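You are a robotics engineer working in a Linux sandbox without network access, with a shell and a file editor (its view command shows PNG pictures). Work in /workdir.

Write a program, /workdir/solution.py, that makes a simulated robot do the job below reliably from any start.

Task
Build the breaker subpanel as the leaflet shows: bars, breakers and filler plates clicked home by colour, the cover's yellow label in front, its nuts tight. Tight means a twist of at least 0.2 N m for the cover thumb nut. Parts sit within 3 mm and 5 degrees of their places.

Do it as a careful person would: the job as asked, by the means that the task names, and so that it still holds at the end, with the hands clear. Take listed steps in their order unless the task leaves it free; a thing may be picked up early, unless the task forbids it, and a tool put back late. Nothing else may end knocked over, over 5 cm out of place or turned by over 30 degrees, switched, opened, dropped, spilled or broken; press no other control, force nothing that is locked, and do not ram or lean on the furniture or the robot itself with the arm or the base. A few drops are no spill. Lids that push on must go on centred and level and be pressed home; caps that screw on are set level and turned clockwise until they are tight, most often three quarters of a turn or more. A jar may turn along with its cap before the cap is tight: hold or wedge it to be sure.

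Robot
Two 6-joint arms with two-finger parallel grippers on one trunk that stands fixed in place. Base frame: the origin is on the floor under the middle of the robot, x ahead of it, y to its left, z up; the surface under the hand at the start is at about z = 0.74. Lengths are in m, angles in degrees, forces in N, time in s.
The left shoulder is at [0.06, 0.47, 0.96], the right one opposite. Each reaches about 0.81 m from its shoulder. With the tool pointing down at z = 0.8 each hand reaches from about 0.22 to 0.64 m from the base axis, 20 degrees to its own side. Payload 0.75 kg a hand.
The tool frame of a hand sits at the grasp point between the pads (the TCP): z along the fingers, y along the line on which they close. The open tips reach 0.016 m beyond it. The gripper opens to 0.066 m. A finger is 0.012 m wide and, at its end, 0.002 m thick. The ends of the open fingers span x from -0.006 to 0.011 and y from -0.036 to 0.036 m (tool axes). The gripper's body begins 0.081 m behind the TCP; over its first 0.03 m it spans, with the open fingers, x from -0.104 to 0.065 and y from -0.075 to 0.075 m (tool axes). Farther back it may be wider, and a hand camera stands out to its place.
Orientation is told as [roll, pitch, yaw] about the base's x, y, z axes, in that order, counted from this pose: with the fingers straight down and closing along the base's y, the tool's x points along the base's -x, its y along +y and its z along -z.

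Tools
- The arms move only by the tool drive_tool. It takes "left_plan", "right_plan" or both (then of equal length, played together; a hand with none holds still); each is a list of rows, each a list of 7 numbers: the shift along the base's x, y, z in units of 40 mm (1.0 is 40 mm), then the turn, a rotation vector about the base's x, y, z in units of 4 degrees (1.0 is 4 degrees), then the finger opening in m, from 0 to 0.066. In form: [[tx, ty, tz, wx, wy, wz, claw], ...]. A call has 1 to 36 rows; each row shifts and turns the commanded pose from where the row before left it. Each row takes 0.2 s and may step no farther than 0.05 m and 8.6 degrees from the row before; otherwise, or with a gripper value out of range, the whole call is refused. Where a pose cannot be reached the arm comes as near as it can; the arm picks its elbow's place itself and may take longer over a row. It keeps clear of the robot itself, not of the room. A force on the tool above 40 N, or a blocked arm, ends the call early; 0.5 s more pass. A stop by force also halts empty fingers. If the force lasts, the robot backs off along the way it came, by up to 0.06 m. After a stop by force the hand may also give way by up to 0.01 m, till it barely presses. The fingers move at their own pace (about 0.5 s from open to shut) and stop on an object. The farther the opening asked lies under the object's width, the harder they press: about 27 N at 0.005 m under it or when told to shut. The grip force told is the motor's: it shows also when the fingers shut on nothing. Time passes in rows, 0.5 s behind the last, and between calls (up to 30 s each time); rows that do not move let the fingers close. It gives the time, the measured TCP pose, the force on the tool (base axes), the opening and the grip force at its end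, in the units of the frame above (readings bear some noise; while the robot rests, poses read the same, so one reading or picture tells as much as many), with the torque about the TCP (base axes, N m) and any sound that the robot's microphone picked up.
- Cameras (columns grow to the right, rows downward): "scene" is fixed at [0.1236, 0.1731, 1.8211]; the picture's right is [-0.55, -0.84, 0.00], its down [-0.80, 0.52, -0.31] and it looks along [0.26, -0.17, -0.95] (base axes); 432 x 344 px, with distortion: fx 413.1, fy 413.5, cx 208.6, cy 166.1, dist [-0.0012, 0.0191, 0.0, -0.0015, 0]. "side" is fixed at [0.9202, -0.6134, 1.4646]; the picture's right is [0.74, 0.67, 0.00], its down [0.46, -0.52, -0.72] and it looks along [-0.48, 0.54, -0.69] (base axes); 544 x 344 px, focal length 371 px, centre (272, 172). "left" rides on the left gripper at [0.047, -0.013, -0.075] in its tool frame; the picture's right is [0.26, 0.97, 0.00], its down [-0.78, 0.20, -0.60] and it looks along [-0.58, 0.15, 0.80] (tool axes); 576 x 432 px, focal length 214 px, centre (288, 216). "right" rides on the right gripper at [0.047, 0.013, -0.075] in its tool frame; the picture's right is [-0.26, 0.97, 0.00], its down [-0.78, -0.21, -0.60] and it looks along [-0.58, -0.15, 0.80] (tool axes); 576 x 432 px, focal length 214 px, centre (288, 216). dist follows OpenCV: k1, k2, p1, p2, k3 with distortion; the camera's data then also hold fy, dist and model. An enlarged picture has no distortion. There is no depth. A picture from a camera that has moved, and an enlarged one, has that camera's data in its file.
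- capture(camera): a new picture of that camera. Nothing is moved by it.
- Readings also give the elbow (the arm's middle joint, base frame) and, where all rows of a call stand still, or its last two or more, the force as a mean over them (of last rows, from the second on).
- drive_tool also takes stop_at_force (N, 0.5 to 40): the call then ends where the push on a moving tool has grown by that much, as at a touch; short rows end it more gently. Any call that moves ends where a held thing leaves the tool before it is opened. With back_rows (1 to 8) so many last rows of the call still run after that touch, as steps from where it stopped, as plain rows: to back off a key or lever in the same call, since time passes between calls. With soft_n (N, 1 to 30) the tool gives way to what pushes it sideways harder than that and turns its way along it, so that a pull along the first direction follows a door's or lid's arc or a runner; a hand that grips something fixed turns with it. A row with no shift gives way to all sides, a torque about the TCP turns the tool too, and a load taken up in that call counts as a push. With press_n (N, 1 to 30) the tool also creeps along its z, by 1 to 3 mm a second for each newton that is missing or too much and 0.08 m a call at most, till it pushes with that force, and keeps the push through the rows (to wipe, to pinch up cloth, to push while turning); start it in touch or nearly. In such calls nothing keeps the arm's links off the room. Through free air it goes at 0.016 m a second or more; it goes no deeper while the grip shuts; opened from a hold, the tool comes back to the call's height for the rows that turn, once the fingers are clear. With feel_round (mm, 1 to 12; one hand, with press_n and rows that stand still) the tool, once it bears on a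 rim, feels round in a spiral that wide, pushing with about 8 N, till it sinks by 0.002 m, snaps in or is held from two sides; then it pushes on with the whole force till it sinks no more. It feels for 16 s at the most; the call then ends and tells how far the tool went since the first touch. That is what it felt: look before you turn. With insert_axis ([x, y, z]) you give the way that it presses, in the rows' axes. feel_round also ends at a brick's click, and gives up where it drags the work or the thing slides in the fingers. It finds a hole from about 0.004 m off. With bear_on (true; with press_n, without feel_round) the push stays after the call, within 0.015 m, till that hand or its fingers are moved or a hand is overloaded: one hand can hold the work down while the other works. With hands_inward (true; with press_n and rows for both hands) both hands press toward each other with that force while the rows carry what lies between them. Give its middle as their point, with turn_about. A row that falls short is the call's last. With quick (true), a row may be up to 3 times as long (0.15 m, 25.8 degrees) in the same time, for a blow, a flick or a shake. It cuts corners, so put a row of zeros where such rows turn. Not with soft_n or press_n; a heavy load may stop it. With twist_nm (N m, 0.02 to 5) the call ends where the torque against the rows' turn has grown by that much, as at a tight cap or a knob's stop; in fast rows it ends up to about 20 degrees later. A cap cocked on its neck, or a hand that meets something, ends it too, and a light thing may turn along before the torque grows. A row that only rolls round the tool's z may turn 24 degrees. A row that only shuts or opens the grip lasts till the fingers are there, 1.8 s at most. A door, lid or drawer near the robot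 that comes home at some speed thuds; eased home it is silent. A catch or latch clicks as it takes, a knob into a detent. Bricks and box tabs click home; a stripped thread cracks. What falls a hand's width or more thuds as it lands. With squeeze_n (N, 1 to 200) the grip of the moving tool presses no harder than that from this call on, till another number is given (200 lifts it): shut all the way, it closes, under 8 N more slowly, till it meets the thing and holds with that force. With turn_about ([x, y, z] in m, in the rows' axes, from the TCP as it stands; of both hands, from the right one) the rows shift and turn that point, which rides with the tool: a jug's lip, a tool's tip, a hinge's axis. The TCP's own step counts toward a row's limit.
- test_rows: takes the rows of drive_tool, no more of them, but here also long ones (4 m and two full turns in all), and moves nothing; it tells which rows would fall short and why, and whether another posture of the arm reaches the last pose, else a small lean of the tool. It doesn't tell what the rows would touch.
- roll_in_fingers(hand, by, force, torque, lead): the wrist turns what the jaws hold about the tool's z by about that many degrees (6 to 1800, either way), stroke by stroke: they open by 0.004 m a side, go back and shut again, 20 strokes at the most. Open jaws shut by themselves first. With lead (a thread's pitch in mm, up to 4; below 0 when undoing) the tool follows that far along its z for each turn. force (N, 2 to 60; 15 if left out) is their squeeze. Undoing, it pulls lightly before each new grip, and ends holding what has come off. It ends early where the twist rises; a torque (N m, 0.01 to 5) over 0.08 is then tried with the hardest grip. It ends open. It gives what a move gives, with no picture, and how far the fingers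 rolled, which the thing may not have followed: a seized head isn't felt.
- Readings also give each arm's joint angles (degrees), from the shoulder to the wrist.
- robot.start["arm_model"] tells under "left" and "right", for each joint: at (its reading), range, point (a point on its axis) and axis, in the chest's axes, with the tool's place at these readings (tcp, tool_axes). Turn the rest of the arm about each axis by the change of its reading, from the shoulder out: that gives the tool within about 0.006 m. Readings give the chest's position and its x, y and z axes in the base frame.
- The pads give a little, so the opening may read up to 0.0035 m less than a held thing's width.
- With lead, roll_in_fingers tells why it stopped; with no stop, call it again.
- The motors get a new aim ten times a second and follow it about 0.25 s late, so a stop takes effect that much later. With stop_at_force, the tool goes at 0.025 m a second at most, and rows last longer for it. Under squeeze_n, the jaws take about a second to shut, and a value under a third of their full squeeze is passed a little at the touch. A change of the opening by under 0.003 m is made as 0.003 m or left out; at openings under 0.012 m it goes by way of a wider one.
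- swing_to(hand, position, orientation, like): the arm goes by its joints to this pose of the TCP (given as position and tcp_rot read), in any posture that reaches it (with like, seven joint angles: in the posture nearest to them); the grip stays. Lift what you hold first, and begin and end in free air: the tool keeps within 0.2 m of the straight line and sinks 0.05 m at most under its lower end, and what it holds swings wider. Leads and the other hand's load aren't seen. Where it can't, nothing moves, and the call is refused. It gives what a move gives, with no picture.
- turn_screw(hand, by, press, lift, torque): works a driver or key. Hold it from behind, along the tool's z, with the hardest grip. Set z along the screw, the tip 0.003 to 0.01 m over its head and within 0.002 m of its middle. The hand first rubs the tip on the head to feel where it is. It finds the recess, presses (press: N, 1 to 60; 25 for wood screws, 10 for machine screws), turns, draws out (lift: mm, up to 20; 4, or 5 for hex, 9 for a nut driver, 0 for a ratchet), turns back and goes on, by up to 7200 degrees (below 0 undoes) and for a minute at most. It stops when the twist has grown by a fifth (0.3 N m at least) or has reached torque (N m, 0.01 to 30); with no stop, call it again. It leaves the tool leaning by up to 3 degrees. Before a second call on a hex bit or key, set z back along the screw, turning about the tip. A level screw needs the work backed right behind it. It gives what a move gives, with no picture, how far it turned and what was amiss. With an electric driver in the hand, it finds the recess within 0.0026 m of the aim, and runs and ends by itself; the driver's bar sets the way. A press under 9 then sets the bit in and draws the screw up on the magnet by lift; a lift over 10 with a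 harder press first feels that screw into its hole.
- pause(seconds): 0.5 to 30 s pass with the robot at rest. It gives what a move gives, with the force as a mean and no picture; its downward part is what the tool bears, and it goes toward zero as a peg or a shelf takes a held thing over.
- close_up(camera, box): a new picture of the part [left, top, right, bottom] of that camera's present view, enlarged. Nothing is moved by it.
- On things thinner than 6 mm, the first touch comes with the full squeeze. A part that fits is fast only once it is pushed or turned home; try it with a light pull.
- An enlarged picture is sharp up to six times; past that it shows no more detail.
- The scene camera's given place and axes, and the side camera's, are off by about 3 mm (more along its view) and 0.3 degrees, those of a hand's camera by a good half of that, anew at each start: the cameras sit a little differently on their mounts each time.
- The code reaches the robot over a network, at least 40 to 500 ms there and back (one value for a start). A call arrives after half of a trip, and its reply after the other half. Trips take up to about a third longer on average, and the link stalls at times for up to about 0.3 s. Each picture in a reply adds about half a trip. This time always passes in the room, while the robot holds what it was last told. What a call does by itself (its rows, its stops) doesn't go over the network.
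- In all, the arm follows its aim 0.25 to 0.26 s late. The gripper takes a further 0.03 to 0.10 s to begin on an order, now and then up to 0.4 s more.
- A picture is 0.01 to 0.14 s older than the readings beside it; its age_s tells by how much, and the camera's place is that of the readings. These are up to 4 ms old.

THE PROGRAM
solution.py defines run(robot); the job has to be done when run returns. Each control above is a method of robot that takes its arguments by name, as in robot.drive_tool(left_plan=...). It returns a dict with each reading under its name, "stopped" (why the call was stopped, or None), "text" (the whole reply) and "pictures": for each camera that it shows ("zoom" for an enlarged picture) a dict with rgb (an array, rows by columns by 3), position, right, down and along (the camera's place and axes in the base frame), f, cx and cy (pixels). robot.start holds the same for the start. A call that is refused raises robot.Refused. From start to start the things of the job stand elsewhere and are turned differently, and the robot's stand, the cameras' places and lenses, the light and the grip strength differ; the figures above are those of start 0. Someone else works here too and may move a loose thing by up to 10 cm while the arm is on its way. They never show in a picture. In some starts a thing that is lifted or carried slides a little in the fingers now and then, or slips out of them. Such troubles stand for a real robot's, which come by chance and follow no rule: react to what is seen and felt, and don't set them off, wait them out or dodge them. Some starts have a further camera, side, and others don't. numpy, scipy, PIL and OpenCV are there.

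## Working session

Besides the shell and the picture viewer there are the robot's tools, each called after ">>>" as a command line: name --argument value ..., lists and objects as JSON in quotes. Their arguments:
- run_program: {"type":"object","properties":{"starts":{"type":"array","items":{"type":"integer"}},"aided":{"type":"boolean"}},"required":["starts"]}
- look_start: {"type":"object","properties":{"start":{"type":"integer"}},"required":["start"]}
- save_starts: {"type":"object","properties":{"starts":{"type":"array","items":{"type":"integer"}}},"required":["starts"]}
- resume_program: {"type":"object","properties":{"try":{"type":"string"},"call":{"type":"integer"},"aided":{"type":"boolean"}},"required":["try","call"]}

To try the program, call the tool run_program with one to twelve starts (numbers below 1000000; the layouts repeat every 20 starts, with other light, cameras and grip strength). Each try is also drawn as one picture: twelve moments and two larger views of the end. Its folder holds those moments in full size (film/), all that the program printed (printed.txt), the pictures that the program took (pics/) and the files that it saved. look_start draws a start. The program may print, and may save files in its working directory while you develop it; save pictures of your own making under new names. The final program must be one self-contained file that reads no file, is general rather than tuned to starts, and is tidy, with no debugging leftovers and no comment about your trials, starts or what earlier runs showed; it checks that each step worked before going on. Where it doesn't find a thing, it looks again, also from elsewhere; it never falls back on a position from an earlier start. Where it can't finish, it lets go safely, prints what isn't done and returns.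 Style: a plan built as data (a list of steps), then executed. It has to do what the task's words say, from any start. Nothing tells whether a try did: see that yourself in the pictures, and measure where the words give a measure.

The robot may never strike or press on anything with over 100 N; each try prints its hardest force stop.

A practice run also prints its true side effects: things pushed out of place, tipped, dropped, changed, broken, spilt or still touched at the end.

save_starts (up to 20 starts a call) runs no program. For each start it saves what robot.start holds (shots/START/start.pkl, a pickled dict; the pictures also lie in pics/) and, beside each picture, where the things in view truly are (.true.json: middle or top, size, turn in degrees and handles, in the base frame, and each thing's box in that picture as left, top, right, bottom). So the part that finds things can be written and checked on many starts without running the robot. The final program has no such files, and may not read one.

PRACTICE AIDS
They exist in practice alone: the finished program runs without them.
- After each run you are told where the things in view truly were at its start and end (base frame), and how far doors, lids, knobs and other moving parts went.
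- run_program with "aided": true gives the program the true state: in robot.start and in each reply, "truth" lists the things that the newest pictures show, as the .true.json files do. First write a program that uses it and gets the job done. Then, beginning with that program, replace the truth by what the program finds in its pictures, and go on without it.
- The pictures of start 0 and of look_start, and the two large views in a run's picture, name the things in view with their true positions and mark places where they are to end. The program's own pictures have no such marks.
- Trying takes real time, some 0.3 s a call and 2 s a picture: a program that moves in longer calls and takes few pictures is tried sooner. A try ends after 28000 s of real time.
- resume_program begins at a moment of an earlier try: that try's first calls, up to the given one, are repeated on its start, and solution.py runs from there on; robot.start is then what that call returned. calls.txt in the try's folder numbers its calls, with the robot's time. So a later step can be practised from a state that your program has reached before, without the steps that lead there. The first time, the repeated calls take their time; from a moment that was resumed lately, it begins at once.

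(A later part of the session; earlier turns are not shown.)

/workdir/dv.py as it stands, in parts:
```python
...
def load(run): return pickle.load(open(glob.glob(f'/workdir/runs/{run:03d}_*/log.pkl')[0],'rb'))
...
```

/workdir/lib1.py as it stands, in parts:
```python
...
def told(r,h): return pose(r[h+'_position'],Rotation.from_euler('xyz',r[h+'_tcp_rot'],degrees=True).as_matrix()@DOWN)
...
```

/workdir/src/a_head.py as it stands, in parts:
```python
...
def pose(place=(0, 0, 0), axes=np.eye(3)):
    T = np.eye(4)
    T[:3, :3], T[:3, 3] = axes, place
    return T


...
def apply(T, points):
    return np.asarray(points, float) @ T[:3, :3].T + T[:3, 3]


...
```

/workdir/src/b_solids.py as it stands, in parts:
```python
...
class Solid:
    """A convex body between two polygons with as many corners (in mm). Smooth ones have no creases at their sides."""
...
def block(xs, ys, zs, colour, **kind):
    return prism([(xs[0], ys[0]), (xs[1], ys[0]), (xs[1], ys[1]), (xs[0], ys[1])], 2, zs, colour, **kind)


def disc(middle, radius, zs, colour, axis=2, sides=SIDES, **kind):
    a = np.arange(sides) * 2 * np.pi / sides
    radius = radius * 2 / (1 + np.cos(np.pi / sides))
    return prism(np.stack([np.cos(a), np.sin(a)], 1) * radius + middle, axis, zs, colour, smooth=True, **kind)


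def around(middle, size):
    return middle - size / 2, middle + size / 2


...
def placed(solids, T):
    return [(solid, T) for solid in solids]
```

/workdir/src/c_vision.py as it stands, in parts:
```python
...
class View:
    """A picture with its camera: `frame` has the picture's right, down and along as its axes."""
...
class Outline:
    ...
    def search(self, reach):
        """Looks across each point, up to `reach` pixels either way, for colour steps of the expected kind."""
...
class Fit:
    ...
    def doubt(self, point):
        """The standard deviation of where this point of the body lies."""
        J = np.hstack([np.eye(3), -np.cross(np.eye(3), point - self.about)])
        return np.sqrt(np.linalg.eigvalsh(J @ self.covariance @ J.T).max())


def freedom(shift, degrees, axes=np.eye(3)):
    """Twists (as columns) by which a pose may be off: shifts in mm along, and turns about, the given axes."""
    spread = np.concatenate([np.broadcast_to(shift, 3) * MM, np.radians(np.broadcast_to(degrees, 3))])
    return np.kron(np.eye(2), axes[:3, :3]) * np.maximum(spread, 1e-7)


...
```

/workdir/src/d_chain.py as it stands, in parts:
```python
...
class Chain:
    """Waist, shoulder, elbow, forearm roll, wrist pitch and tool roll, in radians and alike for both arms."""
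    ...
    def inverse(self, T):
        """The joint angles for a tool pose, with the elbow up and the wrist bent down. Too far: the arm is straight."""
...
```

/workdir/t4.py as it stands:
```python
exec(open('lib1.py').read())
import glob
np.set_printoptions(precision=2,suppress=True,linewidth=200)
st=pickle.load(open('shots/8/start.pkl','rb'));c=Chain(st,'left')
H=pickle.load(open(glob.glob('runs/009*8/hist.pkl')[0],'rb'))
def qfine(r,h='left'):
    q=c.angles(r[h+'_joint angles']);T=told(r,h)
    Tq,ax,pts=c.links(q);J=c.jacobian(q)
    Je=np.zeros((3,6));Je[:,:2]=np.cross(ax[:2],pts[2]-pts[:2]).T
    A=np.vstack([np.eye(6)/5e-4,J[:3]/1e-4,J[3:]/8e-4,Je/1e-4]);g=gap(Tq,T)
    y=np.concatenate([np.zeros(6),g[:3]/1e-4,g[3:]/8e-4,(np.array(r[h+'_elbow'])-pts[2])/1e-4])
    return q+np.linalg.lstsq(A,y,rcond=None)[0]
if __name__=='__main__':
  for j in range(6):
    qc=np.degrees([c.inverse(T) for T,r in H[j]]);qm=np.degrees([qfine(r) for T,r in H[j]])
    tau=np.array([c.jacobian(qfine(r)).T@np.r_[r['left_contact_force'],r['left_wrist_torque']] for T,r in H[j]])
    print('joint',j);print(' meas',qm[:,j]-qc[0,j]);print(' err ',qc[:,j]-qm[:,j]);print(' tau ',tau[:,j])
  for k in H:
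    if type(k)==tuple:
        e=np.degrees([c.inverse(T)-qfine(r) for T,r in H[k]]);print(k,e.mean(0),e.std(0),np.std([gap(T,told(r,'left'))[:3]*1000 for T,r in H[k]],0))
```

View /workdir/v/m.png

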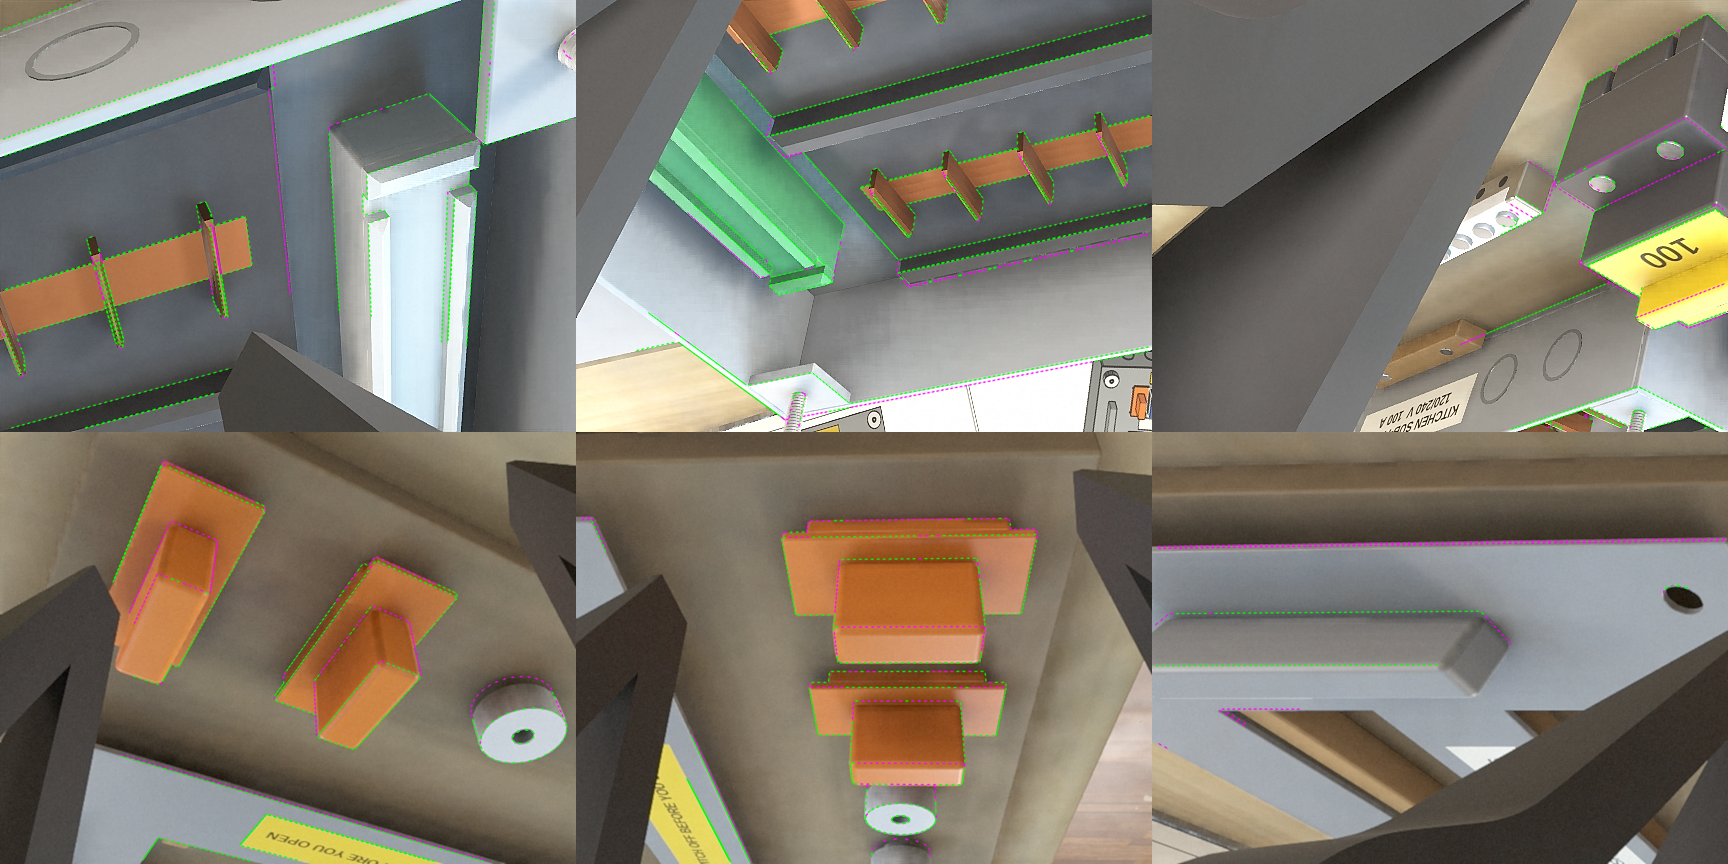

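```bash
cd /workdir; cat > src/e_models.py <<'E'

# ---------------------------------------------------------------- the kit (mm; the origin is on the board, under the box's middle)

WOOD, BOARD, PINE = (175, 150, 100), (105, 95, 70), (160, 120, 70)
STEEL, SILVER, BRASS, COPPER = (145, 160, 180), (200, 200, 200), (175, 145, 60), (185, 105, 55)
BLACK, SLATE = (50, 50, 54), (62, 64, 70)
COLOURS = {"white": (205, 215, 220), "green": (55, 145, 80), "red": (205, 55, 55), "blue": (60, 100, 190),
           "yellow": (225, 200, 50), "orange": (215, 105, 35)}
BOTH = (-1, 1)
PITCH, ROW, PAN, RIM, SHEET = 26.22, 43.0, 11.0, 53.0, 2.0
HOLDER, HOLDER_FLOOR, STUD, STUD_TOP, RIB = 121.0, 25.0, (89.0, 134.0), 69.4, 125.0


def roofed(xs, ys, zs, rise, inset, colour):
    (x0, x1), (y0, y1) = sorted(xs), sorted(ys)
    rings = [[(x0 + i, y0 + i, z), (x1 - i, y0 + i, z), (x1 - i, y1 - i, z), (x0 + i, y1 - i, z)]
             for i, z in ((0, zs[1]), (inset, zs[1] + rise))]
    return [block(xs, ys, zs, colour), Solid(*rings, colour, trusted=False)]


def box_model():
    solids = [block((-102, 102), (-147, 147), (0, 4), (70, 82, 95), trusted=False),
              block((-91, 91), (-96.5, 96.5), (4, PAN), SLATE),
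              *roofed((-5.3, 5.3), (-96.5, 96.5), (PAN, 19), 3, 3.5, SLATE)]
    for s in BOTH:
        tint, y = COLOURS["white" if s > 0 else "green"], s * HOLDER
        solids += [block((s * 105, s * 102), (-150, 150), (0, RIM), STEEL),
                   block((-105, 105), (s * 150, s * 147), (0, RIM), STEEL),
                   block(around(s * ROW, 14), (-88, 88), (PAN, PAN + 0.3), COPPER),
                   block((-62, 62), around(y, 21.8), (4, HOLDER_FLOOR), tint),
                   *roofed((s * 80.9, s * 91), (-96.5, 96.5), (PAN, 16.8), 2.5, 3.5, SLATE)]
        solids += [block(around(s * ROW, 28), around(k * PITCH, 2), (PAN, 20), (130, 70, 40)) for k in range(-3, 4)]
        for t in BOTH:
            solids += [block((s * 76, s * 104), (t * 121, t * 149), (RIM - 3, RIM), STEEL),
                       disc((s * STUD[0], t * STUD[1]), 2.2, (RIM, STUD_TOP), SILVER, sides=8),
                       block((-50, 50), (y + t * 6.6, y + t * 10.9), (HOLDER_FLOOR, 28.3), tint),
                       block((t * 55.6, t * 62), around(y, 21.8), (HOLDER_FLOOR, 28.3), tint)]
    return solids


def breaker_model(colour):
    poles = (-0.5, 0.5) if colour == "yellow" else (0,)
    more = PITCH * (len(poles) - 1)
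    width = around(0, 24.6 + more)
    return [block((-36.8, 36.8), width, (0, 39.7), BLACK), block((-21.7, 21.7), width, (39.7, 57.6), BLACK),
            block((-3.9, 3.9), around(0, 11.9 + more), (57.6, 68.2), COLOURS[colour]),
            block((-20.15, 20.15), around(0, 21.4 + more), (57.6, 57.85), COLOURS[colour]),
            block((-25.3, 25.3), around(0, 24.9 + more), (15.6, 33.9), (255, 255, 255)),
            *[disc((s * 29.55, p * PITCH), 3.5, (39.7, 40), SILVER, sides=8) for s in BOTH for p in poles]]


def bar_model(colour):
    return [block((-55, 55), (-6, 6), (0, 14), BRASS if colour == "green" else (160, 160, 155)),
            block((-49.8, 49.8), (-6.25, 6.25), (10, 14.6), COLOURS[colour]),
            *[disc(((k - 3.5) * 12.58, 0), 3.3, (14.6, 16.5), (175, 175, 175), sides=8) for k in range(8)]]


def cover_model():
    sheet, paint = (0, SHEET), (SHEET, SHEET + 0.1)
    solids = [block((-19.6, 19.6), (-92.6, 92.6), sheet, STEEL), block((-11, 11), (-75, 75), paint, (235, 235, 235)),
              block((-97, -75), (-65, 65), paint, COLOURS["yellow"])]
    for s in BOTH:
        solids += [block((s * 66.5, s * 105), (-92.6, 92.6), sheet, STEEL),
                   block((-105, 105), (s * 92.6, s * 150), sheet, STEEL),
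                   block((-39.5, 39.5), around(s * RIB, 11.7), (SHEET, 18.6), STEEL),
                   *[disc((t * STUD[0], s * STUD[1]), 4.1, paint, BLACK, sides=8) for t in BOTH]]
    return solids


def filler_model():
    tint = COLOURS["orange"]
    return [block((-22.5, 22.5), (-12.2, 12.2), (0, 5), tint), block((-28, 28), (-12.5, 12.5), (5, 7), tint),
            block((-15.7, 15.7), (-5.9, 5.9), (7, 27.5), tint)]


def nut_model():
    return [disc((0, 0), 12.8, (0, 14), (190, 205, 225)), disc((0, 0), 3.2, (14, 14.1), BLACK, sides=8)]


BOX = box_model()
BENCH = [block((-210, 120), (-485, 405), (-12, 0), BOARD, trusted=False),
         block((-260, 600), (-800, 800), (-40, -12), WOOD, trusted=False)]

E
cat > lib2.py <<'E'
import glob
exec(open('/workdir/lib1.py').read())
exec(open('/workdir/src/e_models.py').read())
from PIL import Image
np.set_printoptions(precision=2,suppress=True,linewidth=200)
def save(name,im): Image.fromarray(im).save(f'/workdir/v/{name}.png')
def finger_solids(w):
    S=[]
    for s in(-1,1):
        y=w/2
        def sec(z,x0,x1,t): return [(x0,s*y,z),(x1,s*y,z),(x1,s*(y+t),z),(x0,s*(y+t),z)]
        S.append(Solid(sec(18,-6,11,4),sec(-75,-36,42,40),(40,40,40),trusted=False))
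    return S
def draw(view,outs,scale=1):
    im=cv2.resize((255*(view.rgb/255.)**.7).astype(np.uint8),None,fx=scale,fy=scale,interpolation=cv2.INTER_CUBIC)
    for o in outs:
        if not len(o): continue
        o.search(3);off=np.abs(o.found);ok=((off<1.2)&(o.strength>.15)).any(1)
        for p,t,k in zip(o.pixels,o.tangent,ok):
            a,b=(p-t*1.2)*scale-.5,(p+t*1.2)*scale-.5
            cv2.line(im,tuple(np.rint(a*16).astype(int)),tuple(np.rint(b*16).astype(int)),(0,255,0) if k else (255,0,255),1,cv2.LINE_AA,4)
    return im
def tile(ims,cols):
    h=max(i.shape[0] for i in ims);w=max(i.shape[1] for i in ims)
    W=np.zeros((h*((len(ims)+cols-1)//cols),w*cols,3),np.uint8)
    for k,i in enumerate(ims): W[h*(k//cols):h*(k//cols)+i.shape[0],w*(k%cols):w*(k%cols)+i.shape[1]]=i
    return W
OFF={0:(0,0),6:(0,0),12:(0,0),16:(0,0),4:(0,-.05),9:(0,-.05),14:(0,-.05),17:(0,-.05),18:(0,-.05),3:(.05,0),11:(.05,0),13:(.05,0),5:(.05,-.05),1:(.1,0),19:(.1,0),2:(.05,.05),7:(.05,.05),8:(0,.1),10:(0,.05),15:(.05,.1)}
def kit(s): o=OFF[s%20];return pose((.49+o[0],.005+o[1],.752))
E
cat > t5.py <<'E'
exec(open('lib2.py').read())
from t4 import qfine
for s in(8,16):
    st=pickle.load(open(f'shots/{s}/start.pkl','rb'));c=Chain(st,'left');K=kit(s)
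    L=pickle.load(open(f'runs/009_start{s}/log.pkl','rb'));C=np.eye(4);free=freedom(4,2)
    for tag,p,r in L:
        v=View(p,C);T=told(r,'left');t=time.time()
        f=fit([v],BOX,K,free,placed(BENCH,K)+placed(finger_solids(66),C@T),about=apply(T,[0,0,-.1]))
        C=K@inv(f.T)@C;free=freedom(1,.4)
        true=C@T;g=gap(T,true)
        print(tag,'%.2f %d %.2fs'%(f.share,f.count,time.time()-t),'sd %.2f'%(f.doubt(apply(T,[0,0,.05]))*1000),g[:3]*1000,np.degrees(g[3:]),'dq',np.degrees(c.inverse(true)-qfine(r)),'q0 %.2f q3 %.2f'%tuple(np.degrees(qfine(r))[[0,3]]))
E
python3 t5.py
```

```text
j0 0.68 221 0.68s sd 0.40 [-1.82  2.29 -3.1 ] [0.45 0.3  1.29] dq [-0.27  0.13  0.24  1.24  0.73 -2.18] q0 -49.38 q3 25.88
j0 0.69 232 0.28s sd 0.31 [-1.84  2.3  -3.12] [0.41 0.28 1.3 ] dq [-0.29  0.13  0.21  1.31  0.86 -2.28] q0 -49.37 q3 26.09
j0 0.68 224 0.26s sd 0.31 [-1.87  2.36 -3.34] [0.43 0.3  1.3 ] dq [-0.28  0.1   0.31  1.33  0.74 -2.29] q0 -49.20 q3 26.10
j0 0.68 229 0.26s sd 0.30 [-1.8   2.13 -3.41] [0.34 0.3  1.28] dq [-0.23  0.12  0.32  1.16  0.58 -2.15] q0 -48.98 q3 25.90
j0 0.68 227 0.27s sd 0.30 [-1.83  2.18 -3.48] [0.34 0.3  1.29] dq [-0.25  0.08  0.36  1.23  0.63 -2.26] q0 -48.96 q3 25.89
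j0 0.69 237 0.28s sd 0.30 [-1.81  1.95 -3.27] [0.36 0.29 1.24] dq [-0.29  0.09  0.32  1.22  0.64 -2.15] q0 -49.12 q3 25.88
j0 0.69 239 0.27s sd 0.30 [-1.77  2.31 -3.22] [0.43 0.28 1.32] dq [-0.28  0.09  0.3   1.31  0.76 -2.22] q0 -49.32 q3 26.21
j0 0.68 238 0.28s sd 0.30 [-1.65  2.13 -3.39] [0.4  0.27 1.28] dq [-0.28  0.1   0.31  1.39  0.69 -2.33] q0 -49.45 q3 26.22
j0 0.70 252 0.28s sd 0.30 [-1.97  2.3  -3.35] [0.45 0.27 1.32] dq [-0.31  0.1   0.34  1.42  0.73 -2.38] q0 -49.66 q3 26.30
j0 0.70 257 0.28s sd 0.31 [-1.87  2.4  -3.29] [0.44 0.22 1.33] dq [-0.31  0.11  0.3   1.44  0.79 -2.34] q0 -49.81 q3 26.30
j0 0.70 258 0.29s sd 0.31 [-1.81  2.39 -3.24] [0.36 0.19 1.29] dq [-0.29  0.03  0.51  1.5   0.48 -2.38] q0 -49.93 q3 26.21
j3 0.70 265 0.29s sd 0.28 [-1.98  2.45 -3.28] [0.37 0.25 1.28] dq [-0.29  0.01  0.49  1.39  0.63 -2.37] q0 -49.51 q3 26.09
j3 0.71 266 0.32s sd 0.28 [-2.11  2.35 -3.35] [0.4  0.27 1.28] dq [-0.31  0.04  0.41  1.35  0.72 -2.29] q0 -49.51 q3 26.20
j3 0.70 258 0.30s sd 0.28 [-1.99  2.4  -3.13] [0.41 0.2  1.32] dq [-0.33  0.06  0.4   1.57  0.72 -2.51] q0 -49.50 q3 27.01
j3 0.69 252 0.29s sd 0.29 [-1.94  2.32 -3.01] [0.43 0.22 1.33] dq [-0.31  0.08  0.31  1.37  0.81 -2.29] q0 -49.50 q3 27.10
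j3 0.69 247 0.31s sd 0.29 [-2.05  2.23 -3.13] [0.39 0.26 1.29] dq [-0.28  0.03  0.39  1.23  0.7  -2.2 ] q0 -49.49 q3 27.19
j3 0.70 264 0.30s sd 0.28 [-1.82  2.4  -3.22] [0.36 0.21 1.32] dq [-0.26 -0.01  0.53  1.36  0.52 -2.33] q0 -49.49 q3 26.49
j3 0.70 263 0.29s sd 0.28 [-1.85  2.42 -3.29] [0.36 0.21 1.3 ] dq [-0.29  0.03  0.47  1.5   0.6  -2.47] q0 -49.47 q3 26.31
j3 0.70 264 0.30s sd 0.29 [-2.18  2.37 -3.28] [0.42 0.24 1.29] dq [-0.33  0.    0.53  1.59  0.61 -2.52] q0 -49.48 q3 25.62
j3 0.70 264 0.31s sd 0.29 [-1.97  2.24 -3.22] [0.44 0.22 1.3 ] dq [-0.31  0.12  0.25  1.42  0.78 -2.37] q0 -49.49 q3 24.79
j3 0.70 262 0.30s sd 0.28 [-2.    2.25 -3.19] [0.45 0.21 1.3 ] dq [-0.32  0.06  0.4   1.53  0.67 -2.42] q0 -49.47 q3 25.02
j3 0.70 264 0.30s sd 0.29 [-2.09  2.26 -3.03] [0.43 0.21 1.28] dq [-0.31 -0.09  0.65  1.55  0.48 -2.49] q0 -49.49 q3 24.30
dither 0.71 274 0.37s sd 0.26 [-1.99  2.26 -3.2 ] [0.42 0.26 1.31] dq [-0.3   0.01  0.48  1.53  0.63 -2.53] q0 -48.74 q3 25.53
dither 0.70 268 0.30s sd 0.29 [-1.73  2.35 -3.13] [0.44 0.24 1.3 ] dq [-0.27  0.1   0.26  1.29  0.8  -2.19] q0 -49.92 q3 26.00
dither 0.70 271 0.30s sd 0.27 [-2.03  2.46 -3.22] [0.46 0.29 1.3 ] dq [-0.28  0.05  0.39  1.25  0.74 -2.2 ] q0 -49.61 q3 25.99
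dither 0.71 275 0.30s sd 0.26 [-1.79  2.28 -3.05] [0.44 0.22 1.3 ] dq [-0.28  0.06  0.33  1.36  0.72 -2.27] q0 -48.83 q3 24.92
dither 0.72 282 0.30s sd 0.25 [-1.95  2.29 -3.21] [0.47 0.3  1.31] dq [-0.31  0.06  0.33  1.28  0.8  -2.2 ] q0 -48.99 q3 25.08
dither 0.70 272 0.30s sd 0.26 [-1.8   2.37 -3.2 ] [0.44 0.29 1.28] dq [-0.28  0.06  0.35  1.28  0.71 -2.23] q0 -49.35 q3 25.78
dither 0.71 276 0.30s sd 0.27 [-1.78  2.49 -3.09] [0.42 0.26 1.31] dq [-0.26  0.02  0.41  1.27  0.67 -2.23] q0 -49.88 q3 26.49
dither 0.70 272 0.34s sd 0.27 [-2.2   2.47 -3.16] [0.44 0.28 1.27] dq [-0.3   0.03  0.44  1.29  0.67 -2.25] q0 -49.62 q3 25.57
j0 0.72 295 0.99s sd 0.26 [ 7.42  4.37 -6.53] [1.57 0.89 1.55] dq [ 0.49  2.02 -3.26 -0.4   3.15  0.47] q0 -49.57 q3 25.60
j0 0.73 307 0.36s sd 0.21 [ 7.56  4.45 -6.67] [1.61 0.94 1.62] dq [ 0.49  2.12 -3.4  -0.37  3.25  0.42] q0 -49.38 q3 25.59
j0 0.73 308 0.38s sd 0.21 [ 7.86  4.61 -6.96] [1.64 0.97 1.62] dq [ 0.52  2.17 -3.48 -0.43  3.3   0.52] q0 -49.21 q3 25.60
j0 0.73 299 0.36s sd 0.21 [ 7.81  4.59 -6.98] [1.63 0.98 1.61] dq [ 0.49  2.22 -3.54 -0.29  3.36  0.34] q0 -48.94 q3 25.29
j0 0.73 301 0.36s sd 0.21 [ 7.83  4.59 -6.95] [1.66 1.   1.62] dq [ 0.5   2.25 -3.62 -0.39  3.42  0.46] q0 -48.93 q3 25.29
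j0 0.73 298 0.33s sd 0.21 [ 7.81  4.6  -6.99] [1.67 1.02 1.65] dq [ 0.51  2.19 -3.56 -0.42  3.43  0.44] q0 -49.03 q3 25.62
j0 0.73 307 0.37s sd 0.21 [ 8.    4.79 -6.89] [1.67 1.03 1.64] dq [ 0.52  2.23 -3.67 -0.45  3.59  0.52] q0 -49.20 q3 25.71
j0 0.72 313 0.36s sd 0.20 [ 8.12  4.64 -6.95] [1.63 1.05 1.62] dq [ 0.54  2.2  -3.61 -0.55  3.49  0.58] q0 -49.46 q3 25.91
j0 0.73 326 0.36s sd 0.20 [ 7.92  4.56 -7.07] [1.65 1.08 1.62] dq [ 0.54  2.19 -3.61 -0.66  3.51  0.63] q0 -49.56 q3 25.27
j0 0.73 329 0.41s sd 0.20 [ 7.99  4.46 -7.07] [1.69 1.07 1.64] dq [ 0.51  2.21 -3.61 -0.42  3.53  0.46] q0 -49.69 q3 25.21
j0 0.73 332 0.38s sd 0.20 [ 7.98  4.65 -7.01] [1.71 1.09 1.63] dq [ 0.55  2.24 -3.7  -0.69  3.62  0.72] q0 -49.88 q3 25.37
j3 0.74 333 0.36s sd 0.19 [ 7.99  4.6  -6.78] [1.67 1.02 1.61] dq [ 0.53  2.19 -3.59 -0.61  3.43  0.68] q0 -49.44 q3 25.57
j3 0.73 320 0.38s sd 0.20 [ 7.98  4.27 -6.91] [1.65 1.03 1.63] dq [ 0.49  2.29 -3.77 -0.59  3.57  0.63] q0 -49.43 q3 26.18
j3 0.72 316 0.37s sd 0.20 [ 8.16  4.57 -7.06] [1.68 1.08 1.67] dq [ 0.52  2.28 -3.75 -0.59  3.57  0.63] q0 -49.43 q3 26.18
j3 0.72 311 0.40s sd 0.20 [ 7.93  4.58 -6.95] [1.64 1.11 1.67] dq [ 0.54  2.22 -3.65 -0.76  3.5   0.78] q0 -49.41 q3 26.79
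j3 0.71 307 0.39s sd 0.20 [ 8.    4.53 -7.  ] [1.63 1.11 1.66] dq [ 0.55  2.27 -3.71 -0.79  3.5   0.81] q0 -49.42 q3 26.79
j3 0.74 324 0.35s sd 0.20 [ 7.92  4.3  -6.97] [1.7  1.05 1.64] dq [ 0.51  2.35 -3.86 -0.64  3.6   0.67] q0 -49.42 q3 25.87
j3 0.74 321 0.41s sd 0.20 [ 8.1   4.38 -6.92] [1.68 1.   1.66] dq [ 0.52  2.35 -3.86 -0.58  3.58  0.63] q0 -49.42 q3 25.87
j3 0.73 325 0.40s sd 0.20 [ 7.72  4.36 -7.07] [1.73 1.11 1.64] dq [ 0.48  2.34 -3.85 -0.51  3.72  0.57] q0 -49.40 q3 25.11
j3 0.74 331 0.36s sd 0.20 [ 7.63  4.47 -7.02] [1.72 1.07 1.65] dq [ 0.5   2.24 -3.68 -0.52  3.58  0.6 ] q0 -49.40 q3 25.01
j3 0.73 334 0.38s sd 0.20 [ 7.86  4.51 -7.09] [1.71 1.11 1.62] dq [ 0.52  2.26 -3.75 -0.6   3.66  0.63] q0 -49.41 q3 24.49
j3 0.74 339 0.40s sd 0.19 [ 8.03  4.39 -7.11] [1.71 1.12 1.57] dq [ 0.52  2.28 -3.76 -0.55  3.61  0.57] q0 -49.41 q3 23.98
dither 0.73 332 0.37s sd 0.18 [ 7.79  4.47 -6.77] [1.73 1.14 1.64] dq [ 0.51  2.27 -3.78 -0.56  3.68  0.62] q0 -48.63 q3 24.80
dither 0.75 337 0.37s sd 0.19 [ 7.82  4.49 -6.95] [1.73 1.21 1.64] dq [ 0.55  2.32 -3.9  -0.94  3.77  0.94] q0 -49.87 q3 25.58
dither 0.75 341 0.37s sd 0.18 [ 8.02  4.57 -7.01] [1.74 1.11 1.66] dq [ 0.53  2.26 -3.78 -0.69  3.71  0.71] q0 -49.50 q3 25.47
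dither 0.74 335 0.37s sd 0.18 [ 7.7   4.41 -6.9 ] [1.79 1.16 1.65] dq [ 0.51  2.29 -3.81 -0.55  3.73  0.53] q0 -48.83 q3 24.50
dither 0.74 332 0.36s sd 0.18 [ 7.63  4.41 -7.13] [1.78 1.18 1.66] dq [ 0.49  2.29 -3.8  -0.63  3.75  0.56] q0 -48.96 q3 24.97
dither 0.74 334 0.42s sd 0.19 [ 7.99  4.34 -6.94] [1.73 1.14 1.66] dq [ 0.53  2.38 -4.01 -0.72  3.84  0.76] q0 -49.28 q3 25.23
dither 0.74 335 0.37s sd 0.19 [ 8.18  4.29 -6.96] [1.69 1.09 1.62] dq [ 0.52  2.32 -3.82 -0.62  3.6   0.65] q0 -49.81 q3 25.79
dither 0.74 335 0.41s sd 0.19 [ 7.92  4.51 -7.09] [1.73 1.13 1.66] dq [ 0.51  2.31 -3.8  -0.58  3.69  0.6 ] q0 -49.52 q3 25.18
```

```bash
cd /workdir; ls; wc -l src/*.py lib*.py
```

```text
__pycache__
ba.py
ba1.pkl
ba2.pkl
dv.py
lib0.py
lib1.py
lib2.py
mont.py
pics
pm.py
pm2.py
runs
shots
solution.py
src
start0
survey.py
t1.py
t2.py
t3.py
t4.py
t5.py
v
   73 src/a_head.py
   72 src/b_solids.py
  205 src/c_vision.py
   65 src/d_chain.py
   83 src/e_models.py
   51 lib0.py
   25 lib1.py
   29 lib2.py
  603 total
```

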